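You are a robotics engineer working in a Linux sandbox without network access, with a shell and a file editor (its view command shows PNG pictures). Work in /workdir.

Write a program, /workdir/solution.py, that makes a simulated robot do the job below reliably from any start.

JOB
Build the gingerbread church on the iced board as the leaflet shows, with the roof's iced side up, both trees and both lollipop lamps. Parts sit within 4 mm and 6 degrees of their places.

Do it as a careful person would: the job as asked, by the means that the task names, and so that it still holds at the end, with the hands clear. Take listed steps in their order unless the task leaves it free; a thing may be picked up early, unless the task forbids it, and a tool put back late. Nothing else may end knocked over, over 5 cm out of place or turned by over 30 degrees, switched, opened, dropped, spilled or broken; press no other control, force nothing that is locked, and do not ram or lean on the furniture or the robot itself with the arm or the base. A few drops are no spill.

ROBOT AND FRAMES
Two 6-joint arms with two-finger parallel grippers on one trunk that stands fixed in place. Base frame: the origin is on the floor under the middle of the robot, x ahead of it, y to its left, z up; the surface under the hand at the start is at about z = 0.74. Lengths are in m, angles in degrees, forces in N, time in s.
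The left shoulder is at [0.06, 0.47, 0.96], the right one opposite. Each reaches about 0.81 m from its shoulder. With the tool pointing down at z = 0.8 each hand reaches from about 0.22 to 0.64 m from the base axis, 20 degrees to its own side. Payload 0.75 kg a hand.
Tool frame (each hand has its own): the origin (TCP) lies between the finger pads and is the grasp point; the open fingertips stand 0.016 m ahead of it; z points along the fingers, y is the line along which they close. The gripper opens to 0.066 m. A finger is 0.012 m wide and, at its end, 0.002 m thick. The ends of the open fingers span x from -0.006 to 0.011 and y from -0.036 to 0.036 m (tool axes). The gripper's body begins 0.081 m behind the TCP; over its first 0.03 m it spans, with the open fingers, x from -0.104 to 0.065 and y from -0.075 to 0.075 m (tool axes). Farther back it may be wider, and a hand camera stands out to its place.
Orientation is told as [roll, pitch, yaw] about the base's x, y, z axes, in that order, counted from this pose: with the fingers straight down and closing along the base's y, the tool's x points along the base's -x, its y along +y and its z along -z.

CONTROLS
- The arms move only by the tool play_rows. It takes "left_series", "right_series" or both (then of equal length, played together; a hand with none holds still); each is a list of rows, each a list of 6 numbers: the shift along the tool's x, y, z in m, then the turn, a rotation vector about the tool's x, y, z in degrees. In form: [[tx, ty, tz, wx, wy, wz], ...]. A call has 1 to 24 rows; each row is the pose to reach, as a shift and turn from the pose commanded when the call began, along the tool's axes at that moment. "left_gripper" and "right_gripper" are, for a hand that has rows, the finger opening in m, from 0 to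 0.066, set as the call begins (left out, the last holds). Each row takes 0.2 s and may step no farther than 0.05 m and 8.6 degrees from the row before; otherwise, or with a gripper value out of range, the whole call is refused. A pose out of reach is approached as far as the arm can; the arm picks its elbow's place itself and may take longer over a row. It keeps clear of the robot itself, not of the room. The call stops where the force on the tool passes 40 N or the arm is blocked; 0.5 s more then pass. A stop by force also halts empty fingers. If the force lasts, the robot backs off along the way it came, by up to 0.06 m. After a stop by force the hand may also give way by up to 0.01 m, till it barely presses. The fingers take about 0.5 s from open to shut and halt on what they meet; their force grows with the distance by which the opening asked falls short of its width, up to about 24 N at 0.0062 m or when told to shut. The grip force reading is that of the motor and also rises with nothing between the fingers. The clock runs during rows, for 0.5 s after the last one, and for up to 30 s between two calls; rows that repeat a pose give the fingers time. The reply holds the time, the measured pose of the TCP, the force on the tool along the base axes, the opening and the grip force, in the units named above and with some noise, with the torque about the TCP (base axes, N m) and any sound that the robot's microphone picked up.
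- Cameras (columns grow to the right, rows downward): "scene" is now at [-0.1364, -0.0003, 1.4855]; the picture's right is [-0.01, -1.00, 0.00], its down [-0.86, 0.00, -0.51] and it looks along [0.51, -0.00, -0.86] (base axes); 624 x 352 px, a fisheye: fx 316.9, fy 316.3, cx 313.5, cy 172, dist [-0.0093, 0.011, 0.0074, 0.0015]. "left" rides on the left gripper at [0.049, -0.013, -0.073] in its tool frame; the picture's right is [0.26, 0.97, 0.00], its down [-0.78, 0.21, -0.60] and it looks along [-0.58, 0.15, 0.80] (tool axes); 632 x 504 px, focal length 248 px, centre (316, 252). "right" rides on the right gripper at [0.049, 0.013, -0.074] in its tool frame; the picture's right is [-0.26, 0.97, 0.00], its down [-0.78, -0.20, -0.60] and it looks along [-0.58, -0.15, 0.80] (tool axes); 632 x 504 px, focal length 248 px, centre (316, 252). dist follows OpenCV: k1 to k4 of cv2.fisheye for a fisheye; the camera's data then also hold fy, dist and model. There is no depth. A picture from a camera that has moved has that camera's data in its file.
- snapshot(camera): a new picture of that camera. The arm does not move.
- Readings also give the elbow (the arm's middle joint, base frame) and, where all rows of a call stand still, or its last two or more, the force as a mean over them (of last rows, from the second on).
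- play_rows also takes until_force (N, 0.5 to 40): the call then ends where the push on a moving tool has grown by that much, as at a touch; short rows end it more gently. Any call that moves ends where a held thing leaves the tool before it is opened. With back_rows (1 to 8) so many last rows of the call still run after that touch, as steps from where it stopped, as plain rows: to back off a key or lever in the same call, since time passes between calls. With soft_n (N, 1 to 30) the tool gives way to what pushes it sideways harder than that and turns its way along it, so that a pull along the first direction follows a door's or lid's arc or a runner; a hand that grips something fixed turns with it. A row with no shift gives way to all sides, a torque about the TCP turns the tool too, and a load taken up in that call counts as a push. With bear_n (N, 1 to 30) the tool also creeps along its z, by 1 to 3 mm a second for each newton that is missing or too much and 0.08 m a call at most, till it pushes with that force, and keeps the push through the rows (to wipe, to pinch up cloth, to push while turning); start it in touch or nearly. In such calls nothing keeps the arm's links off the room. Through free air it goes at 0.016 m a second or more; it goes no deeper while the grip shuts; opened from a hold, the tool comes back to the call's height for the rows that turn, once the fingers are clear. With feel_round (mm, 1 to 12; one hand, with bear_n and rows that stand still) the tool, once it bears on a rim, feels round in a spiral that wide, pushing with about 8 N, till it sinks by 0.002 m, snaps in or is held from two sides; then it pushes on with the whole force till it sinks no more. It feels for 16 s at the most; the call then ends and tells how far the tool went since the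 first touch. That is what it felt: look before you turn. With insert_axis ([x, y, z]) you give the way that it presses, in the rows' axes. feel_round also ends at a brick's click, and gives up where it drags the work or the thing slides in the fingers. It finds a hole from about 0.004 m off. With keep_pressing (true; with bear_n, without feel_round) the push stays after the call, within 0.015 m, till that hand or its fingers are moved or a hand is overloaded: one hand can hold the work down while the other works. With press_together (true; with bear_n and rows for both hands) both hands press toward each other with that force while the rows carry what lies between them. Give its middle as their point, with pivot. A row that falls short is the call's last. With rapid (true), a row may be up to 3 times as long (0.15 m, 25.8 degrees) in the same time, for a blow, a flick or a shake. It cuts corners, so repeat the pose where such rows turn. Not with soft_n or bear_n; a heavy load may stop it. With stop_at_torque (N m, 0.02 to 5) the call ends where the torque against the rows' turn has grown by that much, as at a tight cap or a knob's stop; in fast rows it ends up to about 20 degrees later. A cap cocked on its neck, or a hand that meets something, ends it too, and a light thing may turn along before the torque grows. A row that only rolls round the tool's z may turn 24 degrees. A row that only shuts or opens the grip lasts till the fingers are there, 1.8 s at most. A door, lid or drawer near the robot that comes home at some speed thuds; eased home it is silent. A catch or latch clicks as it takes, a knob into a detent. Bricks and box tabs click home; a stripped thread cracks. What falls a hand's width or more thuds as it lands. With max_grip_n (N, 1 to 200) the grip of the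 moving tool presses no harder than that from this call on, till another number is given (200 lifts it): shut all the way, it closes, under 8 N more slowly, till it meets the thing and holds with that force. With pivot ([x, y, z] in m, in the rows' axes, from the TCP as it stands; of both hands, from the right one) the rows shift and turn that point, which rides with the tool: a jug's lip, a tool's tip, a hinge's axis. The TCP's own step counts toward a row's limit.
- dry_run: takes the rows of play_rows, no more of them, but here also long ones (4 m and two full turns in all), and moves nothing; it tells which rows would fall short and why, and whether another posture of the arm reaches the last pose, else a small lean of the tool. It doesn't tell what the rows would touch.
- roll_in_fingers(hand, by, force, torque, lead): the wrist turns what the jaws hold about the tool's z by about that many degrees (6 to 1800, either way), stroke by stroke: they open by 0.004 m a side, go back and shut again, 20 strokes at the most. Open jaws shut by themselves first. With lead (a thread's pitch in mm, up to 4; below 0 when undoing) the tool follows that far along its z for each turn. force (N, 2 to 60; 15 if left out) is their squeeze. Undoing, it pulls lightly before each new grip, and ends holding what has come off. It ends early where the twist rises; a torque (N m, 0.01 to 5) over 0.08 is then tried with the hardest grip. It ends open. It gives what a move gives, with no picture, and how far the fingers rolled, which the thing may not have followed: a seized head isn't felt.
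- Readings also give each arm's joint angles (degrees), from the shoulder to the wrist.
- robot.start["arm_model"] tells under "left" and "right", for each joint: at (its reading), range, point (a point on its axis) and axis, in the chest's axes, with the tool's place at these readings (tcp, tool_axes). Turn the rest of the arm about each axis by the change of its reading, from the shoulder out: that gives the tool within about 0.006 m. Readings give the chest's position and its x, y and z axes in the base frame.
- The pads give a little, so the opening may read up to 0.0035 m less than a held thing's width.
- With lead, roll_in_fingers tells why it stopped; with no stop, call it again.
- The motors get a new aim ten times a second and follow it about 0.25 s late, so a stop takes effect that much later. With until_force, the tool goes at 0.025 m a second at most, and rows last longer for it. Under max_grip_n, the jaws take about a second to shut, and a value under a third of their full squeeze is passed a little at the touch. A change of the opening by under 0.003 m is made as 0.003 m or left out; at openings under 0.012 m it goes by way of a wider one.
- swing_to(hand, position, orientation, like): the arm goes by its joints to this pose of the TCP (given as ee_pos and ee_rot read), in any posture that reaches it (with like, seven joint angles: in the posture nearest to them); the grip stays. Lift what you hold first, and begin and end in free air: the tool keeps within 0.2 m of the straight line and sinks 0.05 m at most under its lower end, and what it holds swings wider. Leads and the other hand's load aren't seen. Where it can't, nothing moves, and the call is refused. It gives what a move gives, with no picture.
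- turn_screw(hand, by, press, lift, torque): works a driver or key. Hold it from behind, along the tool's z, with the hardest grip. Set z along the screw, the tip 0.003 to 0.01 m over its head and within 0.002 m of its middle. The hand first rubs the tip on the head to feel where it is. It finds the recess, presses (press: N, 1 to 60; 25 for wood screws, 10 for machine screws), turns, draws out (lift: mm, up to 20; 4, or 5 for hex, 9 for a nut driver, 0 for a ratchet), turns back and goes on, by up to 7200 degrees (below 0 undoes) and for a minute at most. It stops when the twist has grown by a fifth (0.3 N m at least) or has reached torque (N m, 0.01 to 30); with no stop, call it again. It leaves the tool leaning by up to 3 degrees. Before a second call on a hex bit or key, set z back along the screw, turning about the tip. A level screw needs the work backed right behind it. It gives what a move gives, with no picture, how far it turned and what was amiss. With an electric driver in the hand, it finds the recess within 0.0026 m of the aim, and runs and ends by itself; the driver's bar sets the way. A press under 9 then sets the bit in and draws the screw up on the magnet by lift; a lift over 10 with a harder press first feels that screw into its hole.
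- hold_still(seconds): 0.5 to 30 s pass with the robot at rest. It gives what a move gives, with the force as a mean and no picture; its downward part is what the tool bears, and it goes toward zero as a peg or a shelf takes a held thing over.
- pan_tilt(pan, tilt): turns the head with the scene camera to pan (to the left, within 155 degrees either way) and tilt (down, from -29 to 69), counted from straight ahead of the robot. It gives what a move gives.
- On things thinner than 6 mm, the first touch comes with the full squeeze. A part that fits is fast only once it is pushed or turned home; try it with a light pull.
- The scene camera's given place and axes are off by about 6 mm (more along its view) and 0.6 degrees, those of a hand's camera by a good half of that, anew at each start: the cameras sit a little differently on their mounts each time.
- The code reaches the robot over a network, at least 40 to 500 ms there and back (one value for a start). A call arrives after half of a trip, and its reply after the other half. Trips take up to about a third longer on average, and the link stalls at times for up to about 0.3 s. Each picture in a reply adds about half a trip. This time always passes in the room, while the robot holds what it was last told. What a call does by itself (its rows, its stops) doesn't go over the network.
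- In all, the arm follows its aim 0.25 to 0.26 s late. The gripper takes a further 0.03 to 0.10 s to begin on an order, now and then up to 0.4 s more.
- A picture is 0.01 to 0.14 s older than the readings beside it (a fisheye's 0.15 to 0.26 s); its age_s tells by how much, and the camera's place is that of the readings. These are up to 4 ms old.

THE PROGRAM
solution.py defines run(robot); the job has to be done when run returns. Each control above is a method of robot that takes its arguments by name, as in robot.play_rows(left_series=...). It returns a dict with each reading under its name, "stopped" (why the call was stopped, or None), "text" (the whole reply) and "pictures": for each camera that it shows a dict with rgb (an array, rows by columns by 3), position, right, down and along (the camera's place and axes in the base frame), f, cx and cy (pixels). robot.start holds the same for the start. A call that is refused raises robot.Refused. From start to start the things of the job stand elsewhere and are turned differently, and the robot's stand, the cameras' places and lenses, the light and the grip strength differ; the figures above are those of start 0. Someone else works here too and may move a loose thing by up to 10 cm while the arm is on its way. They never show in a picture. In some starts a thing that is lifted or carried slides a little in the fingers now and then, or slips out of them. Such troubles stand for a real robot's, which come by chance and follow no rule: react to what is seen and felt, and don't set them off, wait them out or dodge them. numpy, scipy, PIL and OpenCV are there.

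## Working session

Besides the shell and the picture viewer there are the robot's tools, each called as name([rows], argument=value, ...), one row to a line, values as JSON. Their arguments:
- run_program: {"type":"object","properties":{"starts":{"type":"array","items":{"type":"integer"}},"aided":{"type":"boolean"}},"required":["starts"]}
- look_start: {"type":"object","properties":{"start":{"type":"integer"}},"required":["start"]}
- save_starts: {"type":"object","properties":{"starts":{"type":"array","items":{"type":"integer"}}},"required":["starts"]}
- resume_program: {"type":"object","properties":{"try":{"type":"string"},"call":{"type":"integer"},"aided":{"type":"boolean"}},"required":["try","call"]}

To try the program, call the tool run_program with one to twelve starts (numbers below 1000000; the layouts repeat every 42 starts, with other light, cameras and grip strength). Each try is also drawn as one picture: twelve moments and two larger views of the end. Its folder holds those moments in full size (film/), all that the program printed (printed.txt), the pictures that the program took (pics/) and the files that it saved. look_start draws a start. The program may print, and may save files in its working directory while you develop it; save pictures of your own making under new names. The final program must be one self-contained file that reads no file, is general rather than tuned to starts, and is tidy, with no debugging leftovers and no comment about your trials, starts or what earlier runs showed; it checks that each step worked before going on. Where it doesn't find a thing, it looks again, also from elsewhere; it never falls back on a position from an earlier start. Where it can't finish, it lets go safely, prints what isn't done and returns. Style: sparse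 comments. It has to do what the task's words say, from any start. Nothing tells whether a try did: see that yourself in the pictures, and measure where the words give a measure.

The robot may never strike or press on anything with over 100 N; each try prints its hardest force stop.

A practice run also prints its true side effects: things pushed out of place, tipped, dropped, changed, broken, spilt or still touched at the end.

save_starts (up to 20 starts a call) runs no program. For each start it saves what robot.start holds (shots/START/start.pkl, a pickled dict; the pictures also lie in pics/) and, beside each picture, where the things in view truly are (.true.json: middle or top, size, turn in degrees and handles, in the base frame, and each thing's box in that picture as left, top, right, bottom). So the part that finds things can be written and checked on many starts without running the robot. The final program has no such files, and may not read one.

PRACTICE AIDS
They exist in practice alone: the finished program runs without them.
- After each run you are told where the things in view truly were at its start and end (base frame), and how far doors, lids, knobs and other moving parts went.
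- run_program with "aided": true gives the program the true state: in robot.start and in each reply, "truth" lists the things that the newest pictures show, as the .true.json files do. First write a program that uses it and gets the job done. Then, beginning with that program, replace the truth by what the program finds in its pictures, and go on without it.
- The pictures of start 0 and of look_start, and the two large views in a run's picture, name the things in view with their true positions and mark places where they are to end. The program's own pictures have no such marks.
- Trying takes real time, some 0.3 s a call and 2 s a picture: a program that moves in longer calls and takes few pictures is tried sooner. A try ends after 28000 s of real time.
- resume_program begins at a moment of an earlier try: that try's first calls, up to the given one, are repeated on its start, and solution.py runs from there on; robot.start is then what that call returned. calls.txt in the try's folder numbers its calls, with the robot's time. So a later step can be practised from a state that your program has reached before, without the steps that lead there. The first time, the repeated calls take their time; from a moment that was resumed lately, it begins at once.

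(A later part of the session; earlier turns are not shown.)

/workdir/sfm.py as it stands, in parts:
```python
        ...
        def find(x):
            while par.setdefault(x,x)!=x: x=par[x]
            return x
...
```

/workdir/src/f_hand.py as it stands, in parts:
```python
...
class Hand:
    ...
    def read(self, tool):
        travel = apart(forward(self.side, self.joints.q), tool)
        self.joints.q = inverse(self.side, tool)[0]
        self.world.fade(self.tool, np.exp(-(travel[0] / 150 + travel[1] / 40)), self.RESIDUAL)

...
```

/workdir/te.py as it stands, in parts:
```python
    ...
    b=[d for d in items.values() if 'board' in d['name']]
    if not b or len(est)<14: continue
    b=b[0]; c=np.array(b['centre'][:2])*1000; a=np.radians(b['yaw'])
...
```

View /workdir/tmp/a.png

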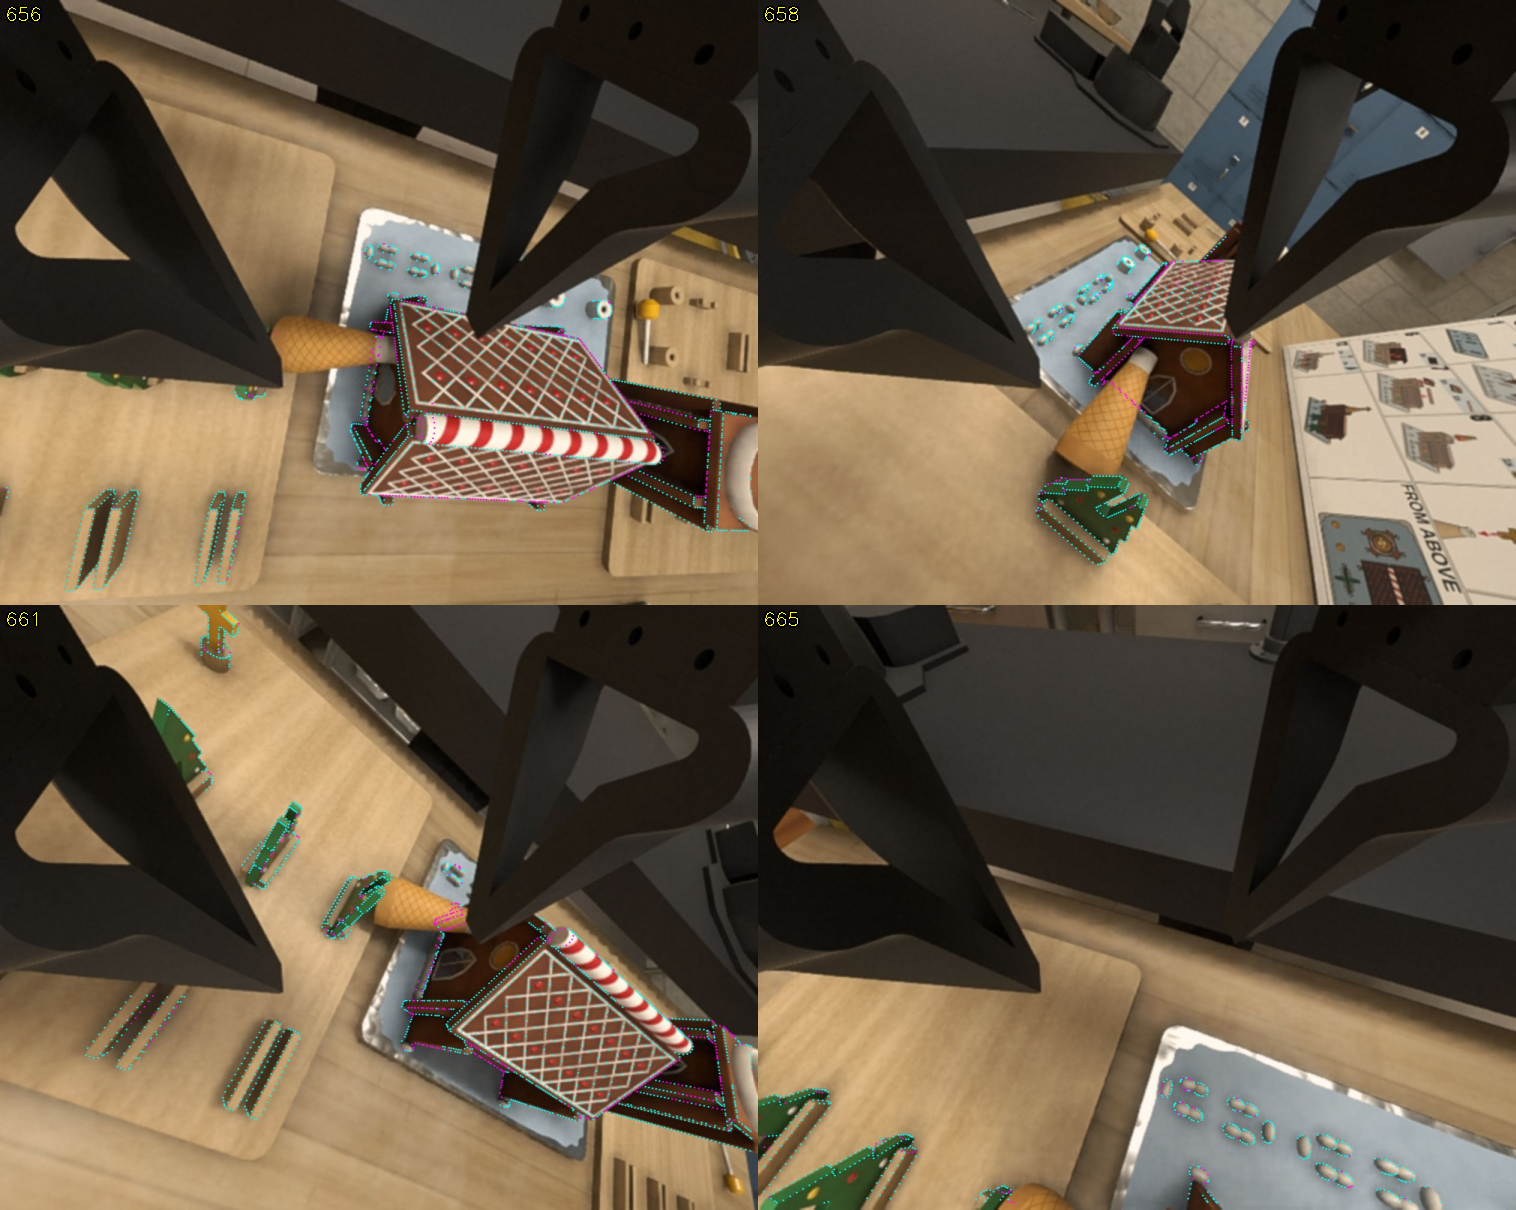

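```bash
cd /workdir && cat > tmp/sp.py <<'E'
import glob,re
for f in sorted(glob.glob('runs/0[56]*/log.txt')):
    L=open(f).read().split('\n')
    for i,l in enumerate(L):
        if ' take spire' in l:
            g=next(x for x in L[i::-1] if ' grip ' in x)
            p=next((x for x in L[i::-1] if ' plan ' in x),'')
            out=''
            for x in L[i+1:i+40]:
                if 'left the tool' in x: out='SLIP '+x[16:60];break
                if 'measure_held spire' in x: out=x[x.find('in hand'):][:60];break
                if ' take ' in x or 'lose' in x: out='-';break
            print(f[5:-8],l[:4],g[16:].strip(),'|',p[21:60],'|',out)
E
python3 tmp/sp.py | tail -62; grep -n "'spire': 5\|'spire'" bak/*/j_work.py | head -20; grep -n "spire" src/b_shapes.py
```

```text
051_start45  579 grip r 0 -> 16.5 6.5 N | r [ 2. -2. 73.] dir [-0.57  0.41 -0.71] | in hand [  2.4  -1.7  72.9 mm -41.6 -129.4 -17.4 deg] true-e
051_start47  474 grip r 0 -> 17.8 5.9 N | r [ 1.  1. 81.] dir [ 0.16  0.2  -0.97] | in hand [  0.9   1.2  78.8 mm -72.4 149.0   9.9 deg] true-es
051_start56  575 grip r 0 -> 18.8 6.0 N | r [ 3. -2. 73.] dir [-0.43  0.25 -0.87] | in hand [  0.3  -0.5  77.8 mm -39.6 -146.7 -10.2 deg] true-e
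051_start60  539 grip r 0 -> 16.1 7.1 N | r [-7. -0. 82.] dir [ 0.87  0.02 -0.5 ] | in hand [ -8.0  -0.4  81.3 mm  -1.0 119.0   1.0 deg] true-es
051_start80  559 grip r 0 -> 15.9 5.6 N | r [-5. -1. 78.] dir [ 0.94  0.24 -0.26] | in hand [ -4.0  -0.9  77.7 mm -12.4 104.0  10.7 deg] true-es
051_start81  541 grip l 0 -> 18.2 4.9 N | l [ 1. -3. 73.] dir [-0.17  0.47 -0.87] | in hand [  0.7  -2.2  73.2 mm -87.6 -126.6 -23.9 deg] true-e
061_start52  602 grip r 0 -> 16.4 5.8 N | r [ 5. -4. 74.] dir [-0.68  0.53 -0.5 ] | in hand [  5.6  -4.5  74.4 mm -39.3 -115.1 -23.0 deg] true-e
061_start56  634 grip r 0 -> 18.8 5.9 N | r [ 3. -1. 73.] dir [-0.49  0.09 -0.87] | in hand [  3.7  -0.4  71.7 mm -13.7 -148.7  -2.1 deg] true-e
061_start60  581 grip r 0 -> 16.1 6.9 N | r [-7. -0. 82.] dir [ 0.87  0.02 -0.5 ] | in hand [ -7.1  -0.4  81.8 mm  -0.6 118.9   1.0 deg] true-es
061_start70  631 grip r 0 -> 16.5 4.8 N | r [-7.  0. 82.] dir [ 0.87 -0.01 -0.5 ] | in hand [ -7.0   0.4  81.1 mm   0.2 118.4   0.4 deg] true-es
061_start80  566 grip r 0 -> 16.2 6.1 N | r [ 5. -1. 78.] dir [-0.94  0.21 -0.26] | in hand [  3.7  -0.9  75.6 mm -136.8  16.9 105.6 deg] true-e
061_start81  549 grip l 0 -> 17.7 4.1 N | l [ 3.  2. 73.] dir [-0.42 -0.26 -0.87] | in hand [  1.1   0.7  73.2 mm  41.4 -144.4  11.3 deg] true-e
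061_start89  667 grip r 0 -> 17.5 2.2 N | r [ 1. -0. 81.] dir [ 0.25 -0.06 -0.97] | in hand [  1.1  -0.0  80.1 mm  18.1 164.1  -2.3 deg] true-es
061_start95  587 grip r 0 -> 16.5 5.7 N | r [-12.  -0.  77.] dir [1.   0.01 0.  ] | in hand [-11.5  -0.1  75.8 mm  -0.2  88.9   0.5 deg] true-es
062_start103  534 grip r 0 -> 17.2 6.8 N | r [ 1.  1. 77.] dir [ 0.66  0.27 -0.71] | in hand [  0.0   0.1  77.3 mm -25.7 132.5  11.6 deg] true-es
062_start104  550 grip r 0 -> 16.0 6.9 N | r [-7.  0. 82.] dir [ 0.87 -0.01 -0.5 ] | in hand [ -7.7   0.2  81.8 mm   1.1 119.5   0.1 deg] true-es
062_start111  549 grip r 0 -> 17.0 5.5 N | r [ 0. -1. 77.] dir [ 0.12 -0.7  -0.71] | in hand [  0.1  -0.6  76.1 mm  90.4 106.9 -37.9 deg] true-es
062_start116  551 grip r 0 -> 16.2 5.9 N | r [ 1.  1. 77.] dir [ 0.29  0.65 -0.71] | in hand [  1.5   3.0  76.6 mm -76.1 116.4  30.7 deg] true-es
062_start121  628 grip r 0 -> 18.5 4.5 N | r [-0.  1. 77.] dir [-0.23  0.67 -0.71] | in hand [ -0.2  -0.1  75.2 mm -119.4  85.5  50.6 deg] true-e
062_start84  591 grip r 0 -> 16.8 3.8 N | r [-1.  1. 77.] dir [-0.65  0.27 -0.71] | in hand [ -1.3   0.7  77.4 mm -155.9  31.6  66.1 deg] true-e
062_start85  557 grip r 0 -> 15.8 4.8 N | r [ 2.  6. 74.] dir [-0.23 -0.84 -0.5 ] | in hand [  1.4   5.1  73.3 mm  76.4 -99.9  44.5 deg] true-es
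062_start85 1088 grip l 0 -> 17.0 4.6 N | l [ 5.  0. 41.] dir [ 0.01  0.01 -1.  ] | in hand [  6.6  -0.1  70.6 mm   4.1 -164.8   1.7 deg] true-e
062_start91  593 grip l 0 -> 18.2 3.7 N | l [-2.  2. 73.] dir [ 0.59 -0.39 -0.71] | in hand [ -2.9   1.8  70.5 mm 148.5 -44.6  60.9 deg] true-es
062_start96  586 grip r 0 -> 16.1 5.6 N | r [-0. -1. 77.] dir [-0.26 -0.83 -0.5 ] | in hand [  0.1   0.8  76.5 mm 106.2  77.4 -60.9 deg] true-es
064_start135  601 grip r 0 -> 16.8 6.1 N | r [ 1. -3. 73.] dir [-0.25  0.66 -0.71] | in hand [  0.8  -2.0  71.7 mm -79.4 -115.0 -32.4 deg] true-e
064_start135  693 grip l 0 -> 17.2 6.1 N | l [0. 7. 7.] dir [-0.   -0.96 -0.27] re | in hand [  1.8   1.7  77.7 mm -60.5 169.3   0.7 deg] true-es
064_start142  600 grip r 0 -> 18.2 4.2 N | r [-1. -3. 73.] dir [ 0.15  0.48 -0.87] | SLIP !! play_rows stopped in row 11 (right hand):
064_start142  616 grip r 0 -> 18.4 4.1 N | r [-3. -1. 73.] dir [ 0.48  0.16 -0.87] | in hand [ -2.5  -0.8  72.6 mm -167.7 -26.7 -44.7 deg] true-e
064_start143  559 grip l 0 -> 17.0 7.3 N | l [ 1. -1. 81.] dir [ 0.22 -0.14 -0.97] | in hand [  2.3  -1.4  81.3 mm  47.3 158.1  -6.7 deg] true-es
064_start149  533 grip l 0 -> 16.8 7.4 N | l [-5. -4. 76.] dir [ 0.53  0.47 -0.71] | in hand [ -4.7  -4.3  74.9 mm -144.1 -55.2 -59.1 deg] true-e
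064_start156  614 grip r 0 -> 16.0 5.8 N | r [ 6.  4. 74.] dir [-0.72 -0.48 -0.5 ] | in hand [  6.3   4.3  73.6 mm  35.0 -115.3  21.1 deg] true-e
064_start162  563 grip r 0 -> 34.8 5.9 N | r [-12.   0.   4.] dir [ 1.   -0.04  0. | in hand [ -3.1   0.5   9.0 mm 120.1   0.0 131.0 deg] true-es
064_start162  582 grip l 0 -> 16.8 7.3 N | r [-3.  0.  9.] dir [ 1.   -0.03  0.09] | in hand [  1.8  -0.0  71.8 mm  -0.2 176.5   1.4 deg] true-es
064_start162  718 grip l 0 -> 37.4 4.9 N | l [-9. -0.  2.] dir [0.71 0.02 0.71] >  | in hand [ -7.9  -0.3  11.9 mm  -0.8  50.6   2.1 deg] true-es
064_start162  766 grip r 0 -> 29.3 3.8 N | l [-8. -8. 16.] dir [0.76 0.02 0.65] >  | in hand [ -2.0  -6.6  33.8 mm -77.9 -80.8 -63.4 deg] true-es
064_start162  787 grip l 0 -> 13.3 6.1 N | r [-2. -7. 34.] dir [-0.    0.97 -0.23] | in hand [  1.8  -2.2  73.3 mm  52.6 126.1 -21.4 deg] true-es
064_start162  897 grip l 0 -> 18.0 4.7 N | l [ -0. -14.  14.] dir [0. 1. 0.] relea | in hand [ -3.6  -0.8  70.0 mm -177.6 -16.3  22.4 deg] true-e
064_start162  938 grip l 0 -> 15.7 5.4 N | l [ -0. -14.  14.] dir [0. 1. 0.] relea | in hand [ -2.8   2.3  74.3 mm 160.7 -67.7  19.7 deg] true-es
064_start167  629 grip r 0 -> 15.3 4.1 N | r [-12.   0.  77.] dir [ 1.   -0.02 -0. | in hand [-11.0   0.1  77.2 mm   0.7  90.7  -1.5 deg] true-es
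064_start167  675 grip l 0 -> 16.8 4.4 N | r [-12.   0.  77.] dir [ 1.   -0.02 -0. | in hand [ -0.2   0.9  81.2 mm -128.6 109.8  16.7 deg] true-e
064_start52  610 grip l 0 -> 16.7 3.3 N | l [-1.  2. 80.] dir [ 0.38 -0.6  -0.71] | in hand [ -0.9   1.7  81.7 mm  65.9 120.0 -27.8 deg] true-es
064_start85  579 grip l 0 -> 17.6 4.4 N | l [-2.  1. 80.] dir [ 0.66 -0.25 -0.71] | in hand [ -1.2   0.6  79.3 mm  23.5 133.0 -10.1 deg] true-es
064_start90  641 grip r 0 -> 16.1 3.8 N | r [-2. -0. 72.] dir [ 0.87  0.02 -0.5 ] | in hand [ -2.3   0.1  71.4 mm -155.2  -2.2 -89.3 deg] true-e
064_start92  573 grip r 0 -> 16.6 6.4 N | r [ 0. -1. 77.] dir [ 0.07 -0.7  -0.71] | in hand [  0.1  -2.5  76.1 mm  95.2 103.7 -40.0 deg] true-es
064_start96  645 grip l 0 -> 17.2 2.9 N | l [ 2.  0. 80.] dir [-0.69 -0.13 -0.71] | in hand [  1.5   0.2  80.2 mm 161.4  15.2 -66.0 deg] true-es
066_start172  584 grip r 0 -> 16.0 4.4 N | r [-0. -0. 77.] dir [-0.61 -0.62 -0.5 ] | in hand [  0.1  -0.7  75.5 mm 129.0  54.8 -74.0 deg] true-es
066_start183  557 grip r 0 -> 16.3 6.3 N | r [ 2. -1. 72.] dir [-0.84  0.22 -0.5 ] | in hand [  2.4  -0.5  70.0 mm -15.1 -119.4 -10.0 deg] true-e
066_start189  649 grip l 0 -> 17.7 4.0 N | l [ 0. -1. 77.] dir [ 0.11 -0.7  -0.71] | SLIP !! play_rows stopped in row 18 (left hand): 
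066_start190  513 grip r 0 -> 18.0 4.0 N | r [ 3. -0. 73.] dir [-0.49  0.08 -0.87] | SLIP !! play_rows stopped in row 4 (right hand): 
066_start192  666 grip r 0 -> 16.1 3.0 N | r [-2.  0. 72.] dir [ 0.86 -0.07 -0.5 ] | in hand [ -0.6   0.1  71.2 mm 154.1  -6.5  88.8 deg] true-es
066_start193  610 grip r 0 -> 16.9 6.1 N | r [-3. -1. 73.] dir [ 0.66  0.25 -0.71] | SLIP !! play_rows stopped in row 8 (right hand): 
066_start193  629 grip r 0 -> 17.4 6.5 N | r [ 2.  1. 80.] dir [-0.55 -0.45 -0.71] | in hand [ -1.0  -0.8  80.1 mm 145.9  51.1 -57.1 deg] true-es
066_start194  673 grip r 0 -> 18.6 5.7 N | r [-3.  2. 73.] dir [ 0.44 -0.24 -0.87] | SLIP !! play_rows stopped in row 21 (right hand):
066_start194  697 grip r 0 -> 33.9 4.8 N | r [-11.   6.  25.] dir [ 0.84 -0.47 -0. | in hand [-11.0   6.0  25.9 mm 124.9 -32.6  98.0 deg] true-es
066_start197  575 grip r 0 -> 16.8 6.5 N | r [ 0.  1. 77.] dir [ 0.15  0.69 -0.71] | in hand [  0.2   0.8  76.3 mm -87.6 108.6  36.8 deg] true-es
066_start199  593 grip r 0 -> 17.5 6.6 N | r [ 1. -1. 77.] dir [ 0.51 -0.49 -0.71] | in hand [ -0.5   0.5  76.7 mm  49.9 127.1 -22.3 deg] true-es
066_start201  568 grip r 0 -> 16.6 7.4 N | r [-1.  0. 77.] dir [-0.7   0.09 -0.71] | in hand [ -3.9   0.7  75.9 mm -164.9  11.0  65.8 deg] true-e
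066_start202  623 grip r 0 -> 16.8 4.7 N | r [ 1. -0. 77.] dir [ 0.71 -0.05 -0.71] | in hand [  4.4   0.0  75.6 mm   4.3 134.0  -1.3 deg] true-es
bak/src_032/j_work.py:10:    return {'lollipop': 3 if width > 6 else 10, 'spire': 5}.get(kind, 8 if width > 25 else 18)
bak/src_038/j_work.py:10:    return {'lollipop': 3 if width > 6 else 10, 'spire': 5}.get(kind, 8 if width > 25 else 18)
bak/src_051/j_work.py:10:    return {'lollipop': 3, 'spire': 5}.get(kind, 8 if width > 25 else 18)
bak/src_057/j_work.py:10:    return {'lollipop': 3, 'spire': 5}.get(kind, 8 if width > 25 else 18)
bak/src_061/j_work.py:10:    return {'lollipop': 3, 'spire': 5}.get(kind, 8 if width > 25 else 18)
bak/src_062/j_work.py:10:    return {'lollipop': 3, 'spire': 5}.get(kind, 8 if width > 25 else 18)
bak/src_064/j_work.py:10:    return {'lollipop': 3, 'spire': 5}.get(kind, 8 if width > 25 else 18)
78:    'spire': Shape().lathe([(0, 0), (19.6, 0), (19.6, 12.5), (8.8, 67.5)], WAFFLE)
```

```bash
cd /workdir && python3 te.py 061 062 064 066 | grep -A0 "stick\|upper walls" | awk '/upper walls/{r=$1; next} {print r, $0}' | cut -c1-150; sed -n 55,132p src/b_shapes.py
```

```text
061_start52       stick [array([0.9, 0.1])] est u 0.9 v 0.5 | panels [array([0.8, 0.5]), array([1. , 0.7])] est u 0.9 1.3
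061_start56       stick [] est u 2.5 v 0.0 | panels [array([-0.1,  0.3]), array([ 1.1, -0.6])] est u 0.2 0.8
061_start60       stick [] est u -0.5 v -0.3 | panels [array([-1.2, -0.4]), array([ 0. , -0.4])] est u -1.7 -0.8
061_start70       stick [array([ 0.3, -0.3])] est u 0.8 v -0.1 | panels [array([0.8, 0.1]), array([0.9, 0.3])] est u 0.5 0.6
061_start80       stick [array([2.1, 0.1])] est u 0.8 v 0.8 | panels [array([1. , 0.5]), array([-0.9,  0.7])] est u 0.2 -0.9
061_start81       stick [array([-2.9, -0.3])] est u -1.4 v -0.6 | panels [array([ 0.1, -1. ]), array([ 1.1, -0.8])] est u 0.6 0.9
061_start89       stick [array([-1.7, -0.6])] est u -1.8 v -0.7 | panels [array([ 1.7, -0.3]), array([ 1.9, -0.2])] est u 1.0 1.2
061_start95       stick [array([-1.4,  0. ])] est u -1.7 v 0.4 | panels [array([-1. ,  0.6]), array([0.3, 0.2])] est u -1.2 -0.0
062_start103       stick [array([ 1.5, -0.8])] est u 1.5 v -0.7 | panels [array([ 1.5, -0.4]), array([-0.5, -1.2])] est u 1.5 -0.2
062_start104       stick [array([1.5, 0.7])] est u 1.5 v 0.0 | panels [array([-0.3,  0. ]), array([1.4, 0.1])] est u 0.0 1.9
062_start111       stick [array([ 0.6, -0.4])] est u 0.4 v -0.6 | panels [array([-2., -0.]), array([ 0.2, -1. ])] est u -1.6 -0.5
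062_start116       stick [] est u -1.6 v -0.4 | panels [array([-1.2, -0.4]), array([-0.7, -0.5])] est u -1.1 -0.9
062_start121       stick [array([ 1.8, -0. ])] est u 1.3 v 0.1 | panels [array([-0.9,  0.3]), array([-1.3,  0.7])] est u -1.0 -1.6
062_start84       stick [] est u -1.5 v 0.3 | panels [array([-0.3,  0.9]), array([-2.9,  0. ])] est u -0.2 -2.2


def cap_shape():
    s = Shape().box((58, 58, 5), BROWN).box((32, 32, 6), BROWN, shift(z=-6))
    a = np.linspace(-45, 225, 19) * DEG
    s.lathe(np.c_[23.5 + 3.3 * np.cos(a), 8.3 + 4.7 * np.sin(a)], WHITE, solid=False)
    for k in range(12):
        corners = list(itertools.product((-2.2, 2.2), (-6, 6), (5, 11)))
        s.add_solid(np.r_[np.eye(3), -np.eye(3)], corners, WHITE, turn('z', 30 * k) @ shift(23.2))
    return s.done()


SHAPES = {
    'gable': cookie([(63, 0), (63, 61.7), (60.5, 64.2), (54.3, 57.6), (43.7, 68), (43.7, 33.6), (36.3, 33.6), (36.3, 75.5),
                     (0, 111.8)]),
    'nave wall': cookie([(51.3, 0), (51.3, 34.5), (58.7, 34.5), (58.7, 0), (69.9, 0), (69.9, 65.8)]),
    'lower tower wall': cookie([(33.9, 0), (33.9, 124.9), (23.7, 124.9), (23.7, 62), (16.3, 62), (16.3, 124.9)]),
    'upper tower wall': cookie([(16.3, 0), (16.3, 63), (23.7, 63), (23.7, 0), (33.9, 0), (33.9, 124.9)]),
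    'roof panel': roof_shape(),
    'lower tree half': cookie(TIERS + [(8, 61.7), (3.7, 61.7), (3.7, 33.6)], GREEN),
    'upper tree half': cookie([(3.7, 34.5), (3.7, 0)] + TIERS + [(0, 73.7)], GREEN),
    'cap': cap_shape(),
    'candy cane': Shape().lathe([(0, -65), (5.9, -65), (5.9, 65), (0, 65)], RED).done(),
    'spire': Shape().lathe([(0, 0), (19.6, 0), (19.6, 12.5), (8.8, 67.5)], WAFFLE)
                    .lathe([(0, 67.5), (8.5, 67.5), (8.5, 80.5), (4, 80.5)], WHITE).done(),
    'cross': Shape().plate(mirrored([(4.1, 0), (4.1, 19.3), (13.8, 19.3), (13.8, 27.6), (4.1, 27.6), (4.1, 37.7)]), 6.3,
                           YELLOW, step=1.5)
                    .lathe([(0.8, -12.5), (2, -10), (2, 0)], YELLOW, step=1.5).done(),
    'lollipop': Shape().lathe([(0, 0), (2.05, 0), (2.05, 48)], WHITE)
                       .lathe([(0, 48), (4.9, 48), (8.9, 52), (8.9, 64), (4, 69), (0, 69)], YELLOW, step=1.5).done(),
    'board': board_shape(),
    'left tray': tray_shape(-247, 79.6, -30, 230, [(0, y, 11.3) for y in RACK_PITCH] + [(-170, y, 11.3) for y in (134, 200)],
                            [(-210, 0, 10, 20), (-145, 0, 10, 20)], [(-215, 66), (-125, 66)]),
    'right tray': tray_shape(-280, 44.6, -230, 30, [(x, -y, h) for y in RACK_PITCH for x, h in ((0, 20.3), (-115, 11.4))],
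                             [(-230, -185, 9.5, 12)]),
}


# ---------------------------------------------------------------- the robot (mm; sections z, x0, x1, y0, y1)

FINGER = [(-76, -20, 20, 5, 29), (-52, -28, 31, 5, 29), (-40, -25, 22, 3, 27), (0, -8, 12, 0, 9), (15.7, -1.5, 8.5, 0, 2.6)]
PALM = [[(-112, -23, 23, -77, 77), (-73, -23, 23, -77, 77)], [(-96, 23, 66, -17, 17), (-76, 23, 66, -17, 17)],
        [(-140, -116, -20, -32, 32), (-90, -104, -20, -28, 28)], [(-205, -32, 32, -32, 32), (-112, -50, 36, -34, 34)]]


def robot_part(*stacks):
    """A shape with a skin of points (x, y, z, padding) for clearance checks, denser toward the fingertips."""
    s, skin = Shape(), []
    for sections in stacks:
        s.taper(sections, BLACK)
        z, table = sections[-1][0], np.array(sections, float)
        while z >= sections[0][0]:
            gap = 4.5 if -12 < z < 20 else 9 if -70 < z < 20 else 20
            x0, x1, y0, y1 = (np.interp(z, table[:, 0], table[:, k]) for k in range(1, 5))
            xs, ys = (np.linspace(a, b, int(np.ceil((b - a) / gap)) + 1) for a, b in ((x0, x1), (y0, y1)))
            skin += [(x, y, z, 0.45 * (gap - 4.5)) for x in xs for y in ys if x in (x0, x1) or y in (y0, y1) or z == table[-1, 0]]
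            z -= gap
    s.done().skin = np.array(skin) * MM
    return s


def link_part(start, end, radius):
    s = Shape().taper([(p[1], p[0] - radius, p[0] + radius, -radius, radius) for p in (start, end)], BLACK).done()
    s.skin = np.array([(x, 0, z, radius) for x, z in np.linspace(start, end, 9)]) * MM
    return s


FINGERS = robot_part(FINGER), robot_part([(z, x0, x1, -y1, -y0) for z, x0, x1, y0, y1 in FINGER])
PALM_SHAPE, UPPER_ARM_SHAPE, FOREARM_SHAPE = robot_part(*PALM), link_part((0, 0), (10, 320), 45), link_part((0, -10), (0, 305), 43)


def gripper(tool, opening):
    return [(PALM_SHAPE, tool), (FINGERS[0], tool @ shift(y=opening / 2)), (FINGERS[1], tool @ shift(y=-opening / 2))]


@functools.cache
def gripper_skin(opening):
    return np.concatenate([placed_skin(s.skin, T) for s, T in gripper(EYE, opening)])Traceback (most recent call last):
  File "/workdir/te.py", line 28, in <module>
    print(f[5:-8],'upper walls true',np.mean(tw,0) if tw else '-','est',(est[6]+est[7])[:2]/2,'| cap true',[e for k,n,e,d in rows if k=='cap'],'est',est[10][:2],'spire',est[12][:2],'cross',est[13][:2],
                                                                                                                                                                                             ~~~^^^^
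KeyError: 13
```

```bash
cd /workdir && sed -i 's/if not b or len(est)<14: continue/if not b or any(k not in est for k in range(14)): continue/' te.py && python3 te.py 062 064 066 | awk '/upper walls/{r=$1; next} {print r, $0}' | cut -c1-70 | tail -28; cat src/c_edges.py | sed -n 60,167p; sed -n 1,55p src/b_shapes.py | grep -n "cane\|def " 
```

```text
062_start103       stick [array([ 1.5, -0.8])] est u 1.5 v -0.7 | pane
062_start104       stick [array([1.5, 0.7])] est u 1.5 v 0.0 | panels 
062_start111       stick [array([ 0.6, -0.4])] est u 0.4 v -0.6 | pane
062_start116       stick [] est u -1.6 v -0.4 | panels [array([-1.2, -
062_start121       stick [array([ 1.8, -0. ])] est u 1.3 v 0.1 | panel
062_start84       stick [] est u -1.5 v 0.3 | panels [array([-0.3,  0.
062_start91       stick [array([0.7, 0.3])] est u 0.1 v -0.3 | panels 
062_start96       stick [array([-0.9, -0.3])] est u -0.5 v 0.1 | panel
064_start142       stick [array([0.5, 0.3])] est u 1.7 v 0.0 | panels 
064_start143       stick [array([ 1.6, -1.1])] est u 1.3 v -0.1 | pane
064_start149       stick [array([ 3.2, -0.2])] est u 2.2 v 0.9 | panel
064_start156       stick [array([-0.9,  0.4])] est u -0.9 v 0.2 | pane
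064_start167       stick [array([-1.1, -0.1])] est u -0.3 v -0.1 | pan
064_start52       stick [array([2.1, 0.1])] est u 1.4 v 0.0 | panels [
064_start85       stick [array([ 2.1, -0.3])] est u 1.8 v -0.4 | panel
064_start90       stick [array([ 0.4, -0.5])] est u 0.7 v -0.4 | panel
064_start92       stick [array([2.2, 0. ])] est u 2.1 v -0.1 | panels 
066_start172       stick [array([-0.5, -0.5])] est u -0.3 v -0.7 | pan
066_start183       stick [array([-1.1,  0.2])] est u -0.8 v -0.0 | pan
066_start190       stick [array([ 1. , -0.6])] est u 1.5 v -0.2 | pane
066_start192       stick [array([ 0.3, -0.1])] est u -0.1 v -0.2 | pan
066_start193       stick [array([ 3.7, -0.2])] est u -0.3 v -0.1 | pan
066_start194       stick [] est u 0.4 v 0.5 | panels [array([-2.4,  0.
066_start197       stick [array([3.8, 0.4])] est u 0.8 v 0.6 | panels 
066_start199       stick [] est u 1.5 v -0.6 | panels [array([-0.6, -0
066_start201       stick [] est u -1.7 v -0.1 | panels [array([-0.7,  
066_start202       stick [] est u 1.2 v -0.4 | panels [array([-0.5,  0
        return Y[..., :2] / np.maximum(Y[..., 2:], 1e-3) * self.f + self.centre

    def rays(self, camera, pixels):
        return unit(np.insert((pixels - self.centre) / self.f, 2, 1, axis=-1)) @ camera[:3, :3].T

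    def shows(self, pixels, border=5):
        return ((pixels > border) & (pixels < self.size - border)).all(-1)

    def colours(self, pixels):
        return cv2.remap(self.rgb, pixels.astype(np.float32), None, cv2.INTER_LINEAR, borderMode=cv2.BORDER_REPLICATE)

    def hue_map(self, hue, blur=0):
        if (hue, blur) not in self.maps:
            self.maps[hue, blur] = (cv2.GaussianBlur(self.hue_map(hue), (0, 0), blur) if blur else
                                    np.max([likeness(self.rgb, h) for h in stripes(hue)], axis=0).astype(np.float32))
        return self.maps[hue, blur]

    def hue_at(self, pixels, hues, blur):
        """Likeness to the hues (one per column) at the pixels."""
        result = np.zeros(pixels.shape[:2], np.float32)
        for hue in set(hues.tolist()):
            at = np.ascontiguousarray(pixels[:, hues == hue], np.float32)
            result[:, hues == hue] = cv2.remap(self.hue_map(hue, blur), at, None, cv2.INTER_LINEAR)
        return result

    def sweep(self, camera, points, hues, T, spans, steps, blur):
        """Slides and turns coloured points over a level grid (x, y, yaw) around the pose T; returns the best fit."""
        x, y, yaws = (np.arange(-(span // step), span // step + 1) * step for span, step in zip(spans, steps))
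        slides = np.stack(np.meshgrid(x, y, [0]), -1).reshape(-1, 3) * MM
        best = -1, T
        for yaw in yaws:
            turned = pose((turn('z', yaw) @ T)[:3, :3], T[:3, 3])
            scores = self.hue_at(self.pixels(camera, apply(turned, points) + slides[:, None]), hues, blur).mean(1)
            if scores.max() > best[0]:
                best = scores.max(), moved(turned, slides[scores.argmax()])
        return best


class Outline:
    """The edge samples of one placed shape that a camera should see, with the hues expected beside them."""

    def __init__(self, shape, T, picture, camera, scenery):
        eye, R = apply(inv(T), camera[:3, 3]), T[:3, :3]
        sight = unit(shape.points - eye)
        f1, f2 = dot(shape.n1, sight), dot(shape.n2, sight)
        sharp, piping = shape.kind != SMOOTH, shape.kind == PIPING
        crease = sharp & (np.maximum(f1, f2) < -0.02)
        k = np.nonzero(np.where(sharp, np.minimum(f1, f2) < -0.35 * piping, np.abs(f1) < 0.131))[0]
        sight, sharp, crease, bulge = sight[k], sharp[k, None], crease[k], unit(shape.n1[k] + shape.n2[k])
        across = np.where(sharp, np.cross(shape.along[k], sight), bulge - sight * f1[k, None])
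        facing = norm(across) > 0.2
        across = unit(across) * np.where(dot(across, bulge) < 0, -1, 1)[:, None]
        X = apply(T, shape.points[k] + shape.bevel[k, None] * np.where(crease[:, None], bulge, across))
        across = across @ R.T
        pixels = picture.pixels(camera, X)
        normal = across @ camera[:3, :2]
        scale = picture.f / np.maximum((X - camera[:3, 3]) @ camera[:3, 2], 1e-3) / norm(normal)
        normal = unit(normal)
        ok = np.nonzero(facing & picture.shows(pixels))[0]
        cell = np.c_[pixels[ok] / 2.5, normal[ok] * 1.2].round().astype(int) @ [1, 300, 90000, 450000]
        ok = ok[np.unique(cell, return_index=True)[1]]
        self.in_view = len(ok)
        offsets = np.array([0, -2.2, 2.2, -4, 4])[:, None, None]
        depth, solid = scenery.cast(picture.rays(camera, pixels[ok] + offsets * normal[ok]).reshape(-1, 3))
        depth, hues = depth.reshape(5, -1) - norm(X[ok] - camera[:3, 3]), scenery.hue[solid].reshape(5, -1)
        owner = scenery.owner[solid].reshape(5, -1)
        hidden = (depth < -1.5 * MM) & (owner != scenery.owner_of(shape, T))
        clear = (depth[0] > -1.5 * MM) & ~hidden[:3].any(0) & ~(hidden & (hues == BLACK)).any(0)
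        clear &= ~crease[ok] | (hues[1] == hues[2])
        ok = ok[clear]
        self.index, self.X, self.across, self.scale = k[ok], X[ok], across[ok], scale[ok]
        self.pixels, self.normal, self.crease = pixels[ok], normal[ok], crease[ok]
        self.hue, self.piping = shape.hue[self.index], piping[self.index]
        self.behind = np.where(self.crease, self.hue, hues[2, clear])
        self.faint = (self.behind == self.hue) & ~self.piping
        self.jacobian = np.c_[np.cross(self.X, self.across), self.across] * self.scale[:, None]
        # Samples on one straight edge share their error, so they count for less.
        off_line = np.abs(self.normal @ self.pixels.T - dot(self.normal, self.pixels)[:, None])
        alike = ((self.normal @ self.normal.T > 0.97) & (off_line < 1.2)).sum(1)
        self.trust = np.where(self.crease, 0.3 + 0.3 * self.piping, 1) / (1 + 0.12 * alike)

    def search(self, picture, span):
        """Finds colour steps (or pale lines) along each normal: their offsets in pixels and how well they fit."""
        steps = np.arange(-span - 2, span + 3)
        C = picture.colours(self.pixels[:, None] + steps[:, None] * self.normal[:, None])
        piping, blue = self.piping[:, None], C[..., 2]
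        signal = np.where(piping, blue[:, 1:-1], norm(C[:, 2:] - C[:, :-2]))
        before, peak, after = signal[:, :-2], signal[:, 1:-1], signal[:, 2:]
        self.offsets = steps[2:-2] + np.clip(0.5 * (before - after) / np.minimum(before - 2 * peak + after, -1e-6), -0.5, 0.5)
        contrast = np.maximum(peak - 4 - piping * np.maximum(blue[:, :-4], blue[:, 4:]), 0) / (norm(C[:, 2:-2]) + 30)
        like = np.array([likeness(C, hue[:, None]) for hue in stripes(self.hue)])
        inside, outside, distinct = like[..., :-4], like[..., 4:], (self.behind != self.hue)[:, None]
        fit = np.max((0.03 + inside) * np.where(distinct, 1.05 - outside, 0.05 + 0.5 * outside), axis=0)
        black = likeness(C, BLACK)
        fit = np.where(piping, 0.7, fit * (1.02 - black[:, 4:] * (self.behind != BLACK)[:, None]))
        dark = np.maximum(np.clip((48 - C[:, span].max(1)) / 15, 0, 1), black[:, span + 4] * (self.behind != BLACK))
        self.plausible = np.maximum(dark, self.faint * np.maximum(inside[0, :, span], black[:, span]))
        self.scores = ((peak > before) & (peak >= after)) * contrast / (contrast + 0.06) * fit

    def match(self, predicted, sigma):
        """Soft assignment: the offset each sample should move by, and its weight."""
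        W = self.scores * np.exp(-0.5 * ((self.offsets - predicted[:, None]) / np.reshape(sigma, (-1, 1))) ** 2)
        total = W.sum(1) + 1e-9
        return (W * self.offsets).sum(1) / total, total / (total + 0.12)

    def quality(self):
        """How much of the outline was found, from 0 to 1; an edge in the dark or before its own hue need not show."""
        return np.average(np.maximum(self.weight, 0.5 * self.plausible), weights=np.where(self.faint, 0.25, 1))
5:def mirrored(half):
9:def cookie(half, hue=BROWN):
20:def board_shape():
35:def tray_shape(x0, x1, y0, y1, racks, holders, cradles=()):
47:def roof_shape():
```

```bash
cd /workdir && sed -n 95,286p src/a_base.py
```

```text
def heading(T):
    return np.arctan2(T[1, 0], T[0, 0]) / DEG


# ---------------------------------------------------------------- shapes

BROWN, GREEN, WHITE, YELLOW, WAFFLE, BLUE, WOOD, BLACK, RED, ANY = range(10)
SMOOTH, SHARP, PIPING = range(3)
PLANES = 14


class Shape:
    """Convex solids (for sight lines and clearance) and sample points on their edges. Built in mm."""

    def __init__(self):
        self.samples, self.solids = [], []

    def add_solid(self, normals, corners, hue, at):
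        normals, corners = unit(np.array(normals, float)) @ at[:3, :3].T, apply(at, np.array(corners) * MM)
        planes = np.c_[normals, (corners @ normals.T).max(0)]
        middle = (corners.min(0) + corners.max(0)) / 2
        self.solids.append((np.resize(planes, (PLANES, 4)), np.r_[middle, norm(corners - middle).max()], hue, corners))

    def add_samples(self, points, along, n1, n2, hue, kind, at, bevel=0.0):
        vectors = [np.broadcast_to(v, points.shape) @ at[:3, :3].T for v in (along, n1, n2)]
        self.samples.append(np.c_[apply(at, points * MM), *vectors, np.tile([bevel * MM, hue, kind], (len(points), 1))])

    def add_edge(self, a, b, n1, n2, hue, at, bevel=0.0, step=2.0):
        a, b, n1, n2 = (np.array(v, float) for v in (a, b, n1, n2))
        count = int((norm(b - a) - 0.73) / step)
        if count:
            inset = bevel * (n1 + n2) / max(1 + n1 @ n2, 0.3)
            points = a + np.outer((np.arange(count) + 0.8) / (count + 0.6), b - a) - inset
            self.add_samples(points, unit(b - a), n1, n2, hue, SHARP, at, bevel)

    def add_piping(self, a, b, count, hue):
        """A thin line of icing between two points on a face that looks along -y."""
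        a, b, face = np.array(a, float), np.array(b, float), (0, -1, 0)
        self.add_samples(a + np.outer((np.arange(count) + 0.5) / count, b - a), unit(b - a), face, face, hue, PIPING, EYE)

    def plate(self, outline, thick, hue, at=EYE, bevel=0.4, step=2.0):
        """A counter-clockwise outline in x and z, extruded along y."""
        P = np.insert(np.array(outline, float), 1, 0, axis=1)
        Q = np.roll(P, -1, 0)
        out = unit(np.cross([0, 1, 0], Q - P))
        half = np.array([0, thick / 2, 0])
        for k in range(len(P)):
            for s in (1, -1):
                self.add_edge(P[k] + s * half, Q[k] + s * half, out[k], (0, s, 0), hue, at, bevel, step)
            if np.cross(out[k - 1], out[k])[1] < -0.3:
                self.add_edge(P[k] - half, P[k] + half, out[k - 1], out[k], hue, at, bevel, step / 2)
        levels = np.unique(P[:, 2].round(2))
        for low, high in zip(levels, levels[1:]):
            ks = [k for k in range(len(P)) if (P[k, 2] - (low + high) / 2) * (Q[k, 2] - (low + high) / 2) < 0]
            ends = {k: [P[k] + (Q[k] - P[k]) * (z - P[k, 2]) / (Q[k, 2] - P[k, 2]) for z in (low, high)] for k in ks}
            ks.sort(key=lambda k: ends[k][0][0] + ends[k][1][0])
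            for a, b in zip(ks[::2], ks[1::2]):
                normals = [out[a], out[b], (0, 1, 0), (0, -1, 0), (0, 0, 1), (0, 0, -1)]
                self.add_solid(normals, [c + s * half for c in ends[a] + ends[b] for s in (1, -1)], hue, at)
        return self

    def box(self, size, hue, at=EYE, **more):
        """Stands on the origin of `at`."""
        x, y, z = size
        return self.plate([(-x / 2, 0), (x / 2, 0), (x / 2, z), (-x / 2, z)], y, hue, at, **more)

    def taper(self, sections, hue, at=EYE):
        """Solids between rectangles (z, x0, x1, y0, y1), without edge samples."""
        for a, b in zip(sections, sections[1:]):
            dz, dx0, dx1, dy0, dy1 = np.subtract(b, a) / (b[0] - a[0])
            normals = [(-1, 0, dx0), (1, 0, -dx1), (0, -1, dy0), (0, 1, -dy1), (0, 0, 1), (0, 0, -1)]
            self.add_solid(normals, [(x, y, s[0]) for s in (a, b) for x in s[1:3] for y in s[3:]], hue, at)
        return self

    def lathe(self, profile, hue, at=EYE, step=2.0, solid=True):
        """Points (radius, z), from the bottom outward and up, spun about z."""
        P = np.array(profile, float)
        d = np.diff(P, axis=0)
        out = unit(np.c_[d[:, 1], -d[:, 0]])

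        def spun(r, z, count):
            a = np.arange(count) * 2 * np.pi / count
            return np.c_[r * np.cos(a), r * np.sin(a), np.full(count, z)]

        for k in range(len(d)):
            if abs(out[k, 0]) > 0.1:
                count = max(1, int(norm(d[k]) / step + 0.03))
                for t in (np.arange(count) + 0.5) / count:
                    n = spun(*out[k], 24)
                    self.add_samples(spun(*(P[k] + t * d[k]), 24), n, n, n, hue, SMOOTH, at)
            if solid and d[k, 1] > 0:
                corners = np.r_[spun(*P[k], 12), spun(*P[k + 1], 12)]
                self.add_solid(np.r_[spun(*out[k], 24)[1::2], [(0, 0, 1), (0, 0, -1)]], corners, hue, at)
            if k and out[k - 1, 0] * out[k, 1] - out[k - 1, 1] * out[k, 0] > 0.45:
                count = max(12, int(2 * np.pi * P[k, 0] / step))
                along = np.cross([0, 0, 1], spun(1, 0, count))
                self.add_samples(spun(*P[k], count), along, spun(*out[k - 1], count), spun(*out[k], count), hue, SHARP, at)
        return self

    def bead(self, radii, hue, at):
        k = np.arange(130) + 0.5
        z = 1 - k / 65
        ball = np.c_[np.sqrt(1 - z * z) * np.cos(2.39996 * k), np.sqrt(1 - z * z) * np.sin(2.39996 * k), z]
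        n = unit(ball / radii)
        self.add_samples(ball * radii, n, n, n, hue, SMOOTH, at)
        normals = np.r_[np.eye(3), -np.eye(3), list(itertools.product((1, -1), repeat=3))] / radii
        self.add_solid(normals, ball * radii * 0.88, hue, at)
        return self

    def done(self):
        self.planes, self.balls, self.solid_hue = (np.array([s[k] for s in self.solids]) for k in range(3))
        self.corners = np.concatenate([s[3] for s in self.solids])
        S = np.concatenate(self.samples) if self.samples else np.zeros((0, 15))
        S = S[self.distance(S[:, :3]) + S[:, 12] > -0.15 * MM]
        self.points, self.along, self.n1, self.n2 = S[:, 0:3], S[:, 3:6], S[:, 6:9], S[:, 9:12]
        self.bevel, self.hue, self.kind = S[:, 12], S[:, 13].astype(int), S[:, 14].astype(int)
        self.middle = (self.corners.min(0) + self.corners.max(0)) / 2
        self.radius = norm(self.corners - self.middle).max()
        grid = 12 * MM * np.stack(np.meshgrid(range(-6, 7), range(-3, 4), range(11)), -1).reshape(-1, 3)
        sparse = self.points[np.unique((self.points / (4 * MM)).round(), axis=0, return_index=True)[1]]
        self.skin = np.insert(np.r_[sparse, grid[self.distance(grid) < -MM]], 3, 0, axis=1)
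        rng = np.random.default_rng(0)
        k = rng.choice(len(self.balls), 80, p=share(self.balls[:, 3] ** 1.5))
        self.core = np.array([rng.dirichlet(np.full(len(self.solids[j][3]), 0.2)) @ self.solids[j][3] for j in k])
        self.core_hue = self.solid_hue[k]
        return self

    def distance(self, X, reach=12 * MM):
        """Signed distance of points from the solids (never overestimated), capped at `reach`."""
        result = np.broadcast_to(reach, len(X)).copy()
        if len(X):
            centres, radii = self.balls[:, :3], self.balls[:, 3]
            k = np.nonzero(norm(centres - np.clip(centres, X.min(0), X.max(0))) < radii + result.max())[0]
            near = dot(X, X)[:, None] - 2 * X @ centres[k].T + dot(centres[k], centres[k])
            i, j = np.nonzero(near < (radii[k] + result[:, None]) ** 2)
            planes = self.planes[k[j]]
            np.minimum.at(result, i, (np.einsum('ijk,ik->ij', planes[..., :3], X[i]) - planes[..., 3]).max(1, initial=-1))
        return result

    def clearance(self, skin, T=EYE, reach=25):
        """The least distance in mm between the solids and a skin at the pose T."""
        return (self.distance(apply(T, skin[:, :3]), reach * MM + skin[:, 3]) - skin[:, 3]).min() / MM


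class Obstacles(Shape):
    """The solids of several placed shapes."""

    def __init__(self, placed):
        super().__init__()
        planes = [s.planes[..., :3] @ T[:3, :3].T for s, T in placed]
        self.planes = np.concatenate([np.dstack([n, s.planes[..., 3] + n @ T[:3, 3]]) for n, (s, T) in zip(planes, placed)])
        self.balls = np.concatenate([placed_skin(s.balls, T) for s, T in placed])


def placed_skin(skin, T):
    return np.c_[apply(T, skin[:, :3]), skin[:, 3]]


class Scenery:
    """Shapes at given poses, as seen from one eye point."""

    def __init__(self, placed, eye):
        self.placed = placed
        self.normals = np.concatenate([s.planes[..., :3] @ T[:3, :3].T for s, T in placed]).astype(np.float32)
        self.heights = np.concatenate([s.planes[..., 3] - s.planes[..., :3] @ apply(inv(T), eye) for s, T in placed])
        self.heights = self.heights.astype(np.float32)
        self.centres = np.concatenate([apply(T, s.balls[:, :3]) for s, T in placed]) - eye
        radii = np.concatenate([s.balls[:, 3] for s, _ in placed])
        tangent = dot(self.centres, self.centres) - radii ** 2
        self.cone = np.where(tangent > 0, np.sqrt(np.abs(tangent)), -9).astype(np.float32)
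        self.hue = np.r_[np.concatenate([s.solid_hue for s, _ in placed]), ANY]
        self.backdrop = (radii > 150 * MM) & (self.hue[:-1] != BLACK)
        self.owner = np.r_[np.concatenate([np.full(len(s.balls), k) for k, (s, _) in enumerate(placed)]), -1]

    def owner_of(self, shape, T):
        return next((k for k, (s, at) in enumerate(self.placed) if s is shape and np.allclose(at, T)), -2)

    def cast(self, rays):
        """Depth and index of the first solid along each unit ray (-1 for none). Slabs hide nothing that lies on them."""
        rays = rays.astype(np.float32)
        i, j = np.nonzero(rays @ self.centres.T.astype(np.float32) > self.cone)
        rate = dot(self.normals[j], rays[i, None])
        t = self.heights[j] / np.where(rate == 0, 1e-9, rate)
        enter, leave = np.where(rate < 0, t, -9).max(1, initial=-9), np.where(rate < 0, 9, t).min(1, initial=9)
        hit = np.nonzero((enter < leave) & (enter > 0))[0]
        enter += 30 * MM * self.backdrop[j]
        hit = hit[np.argsort(-enter[hit])]
        depth, solid = np.full(len(rays), 9.0), np.full(len(rays), -1)
        depth[i[hit]], solid[i[hit]] = enter[hit], j[hit]
        return depth, solid
```

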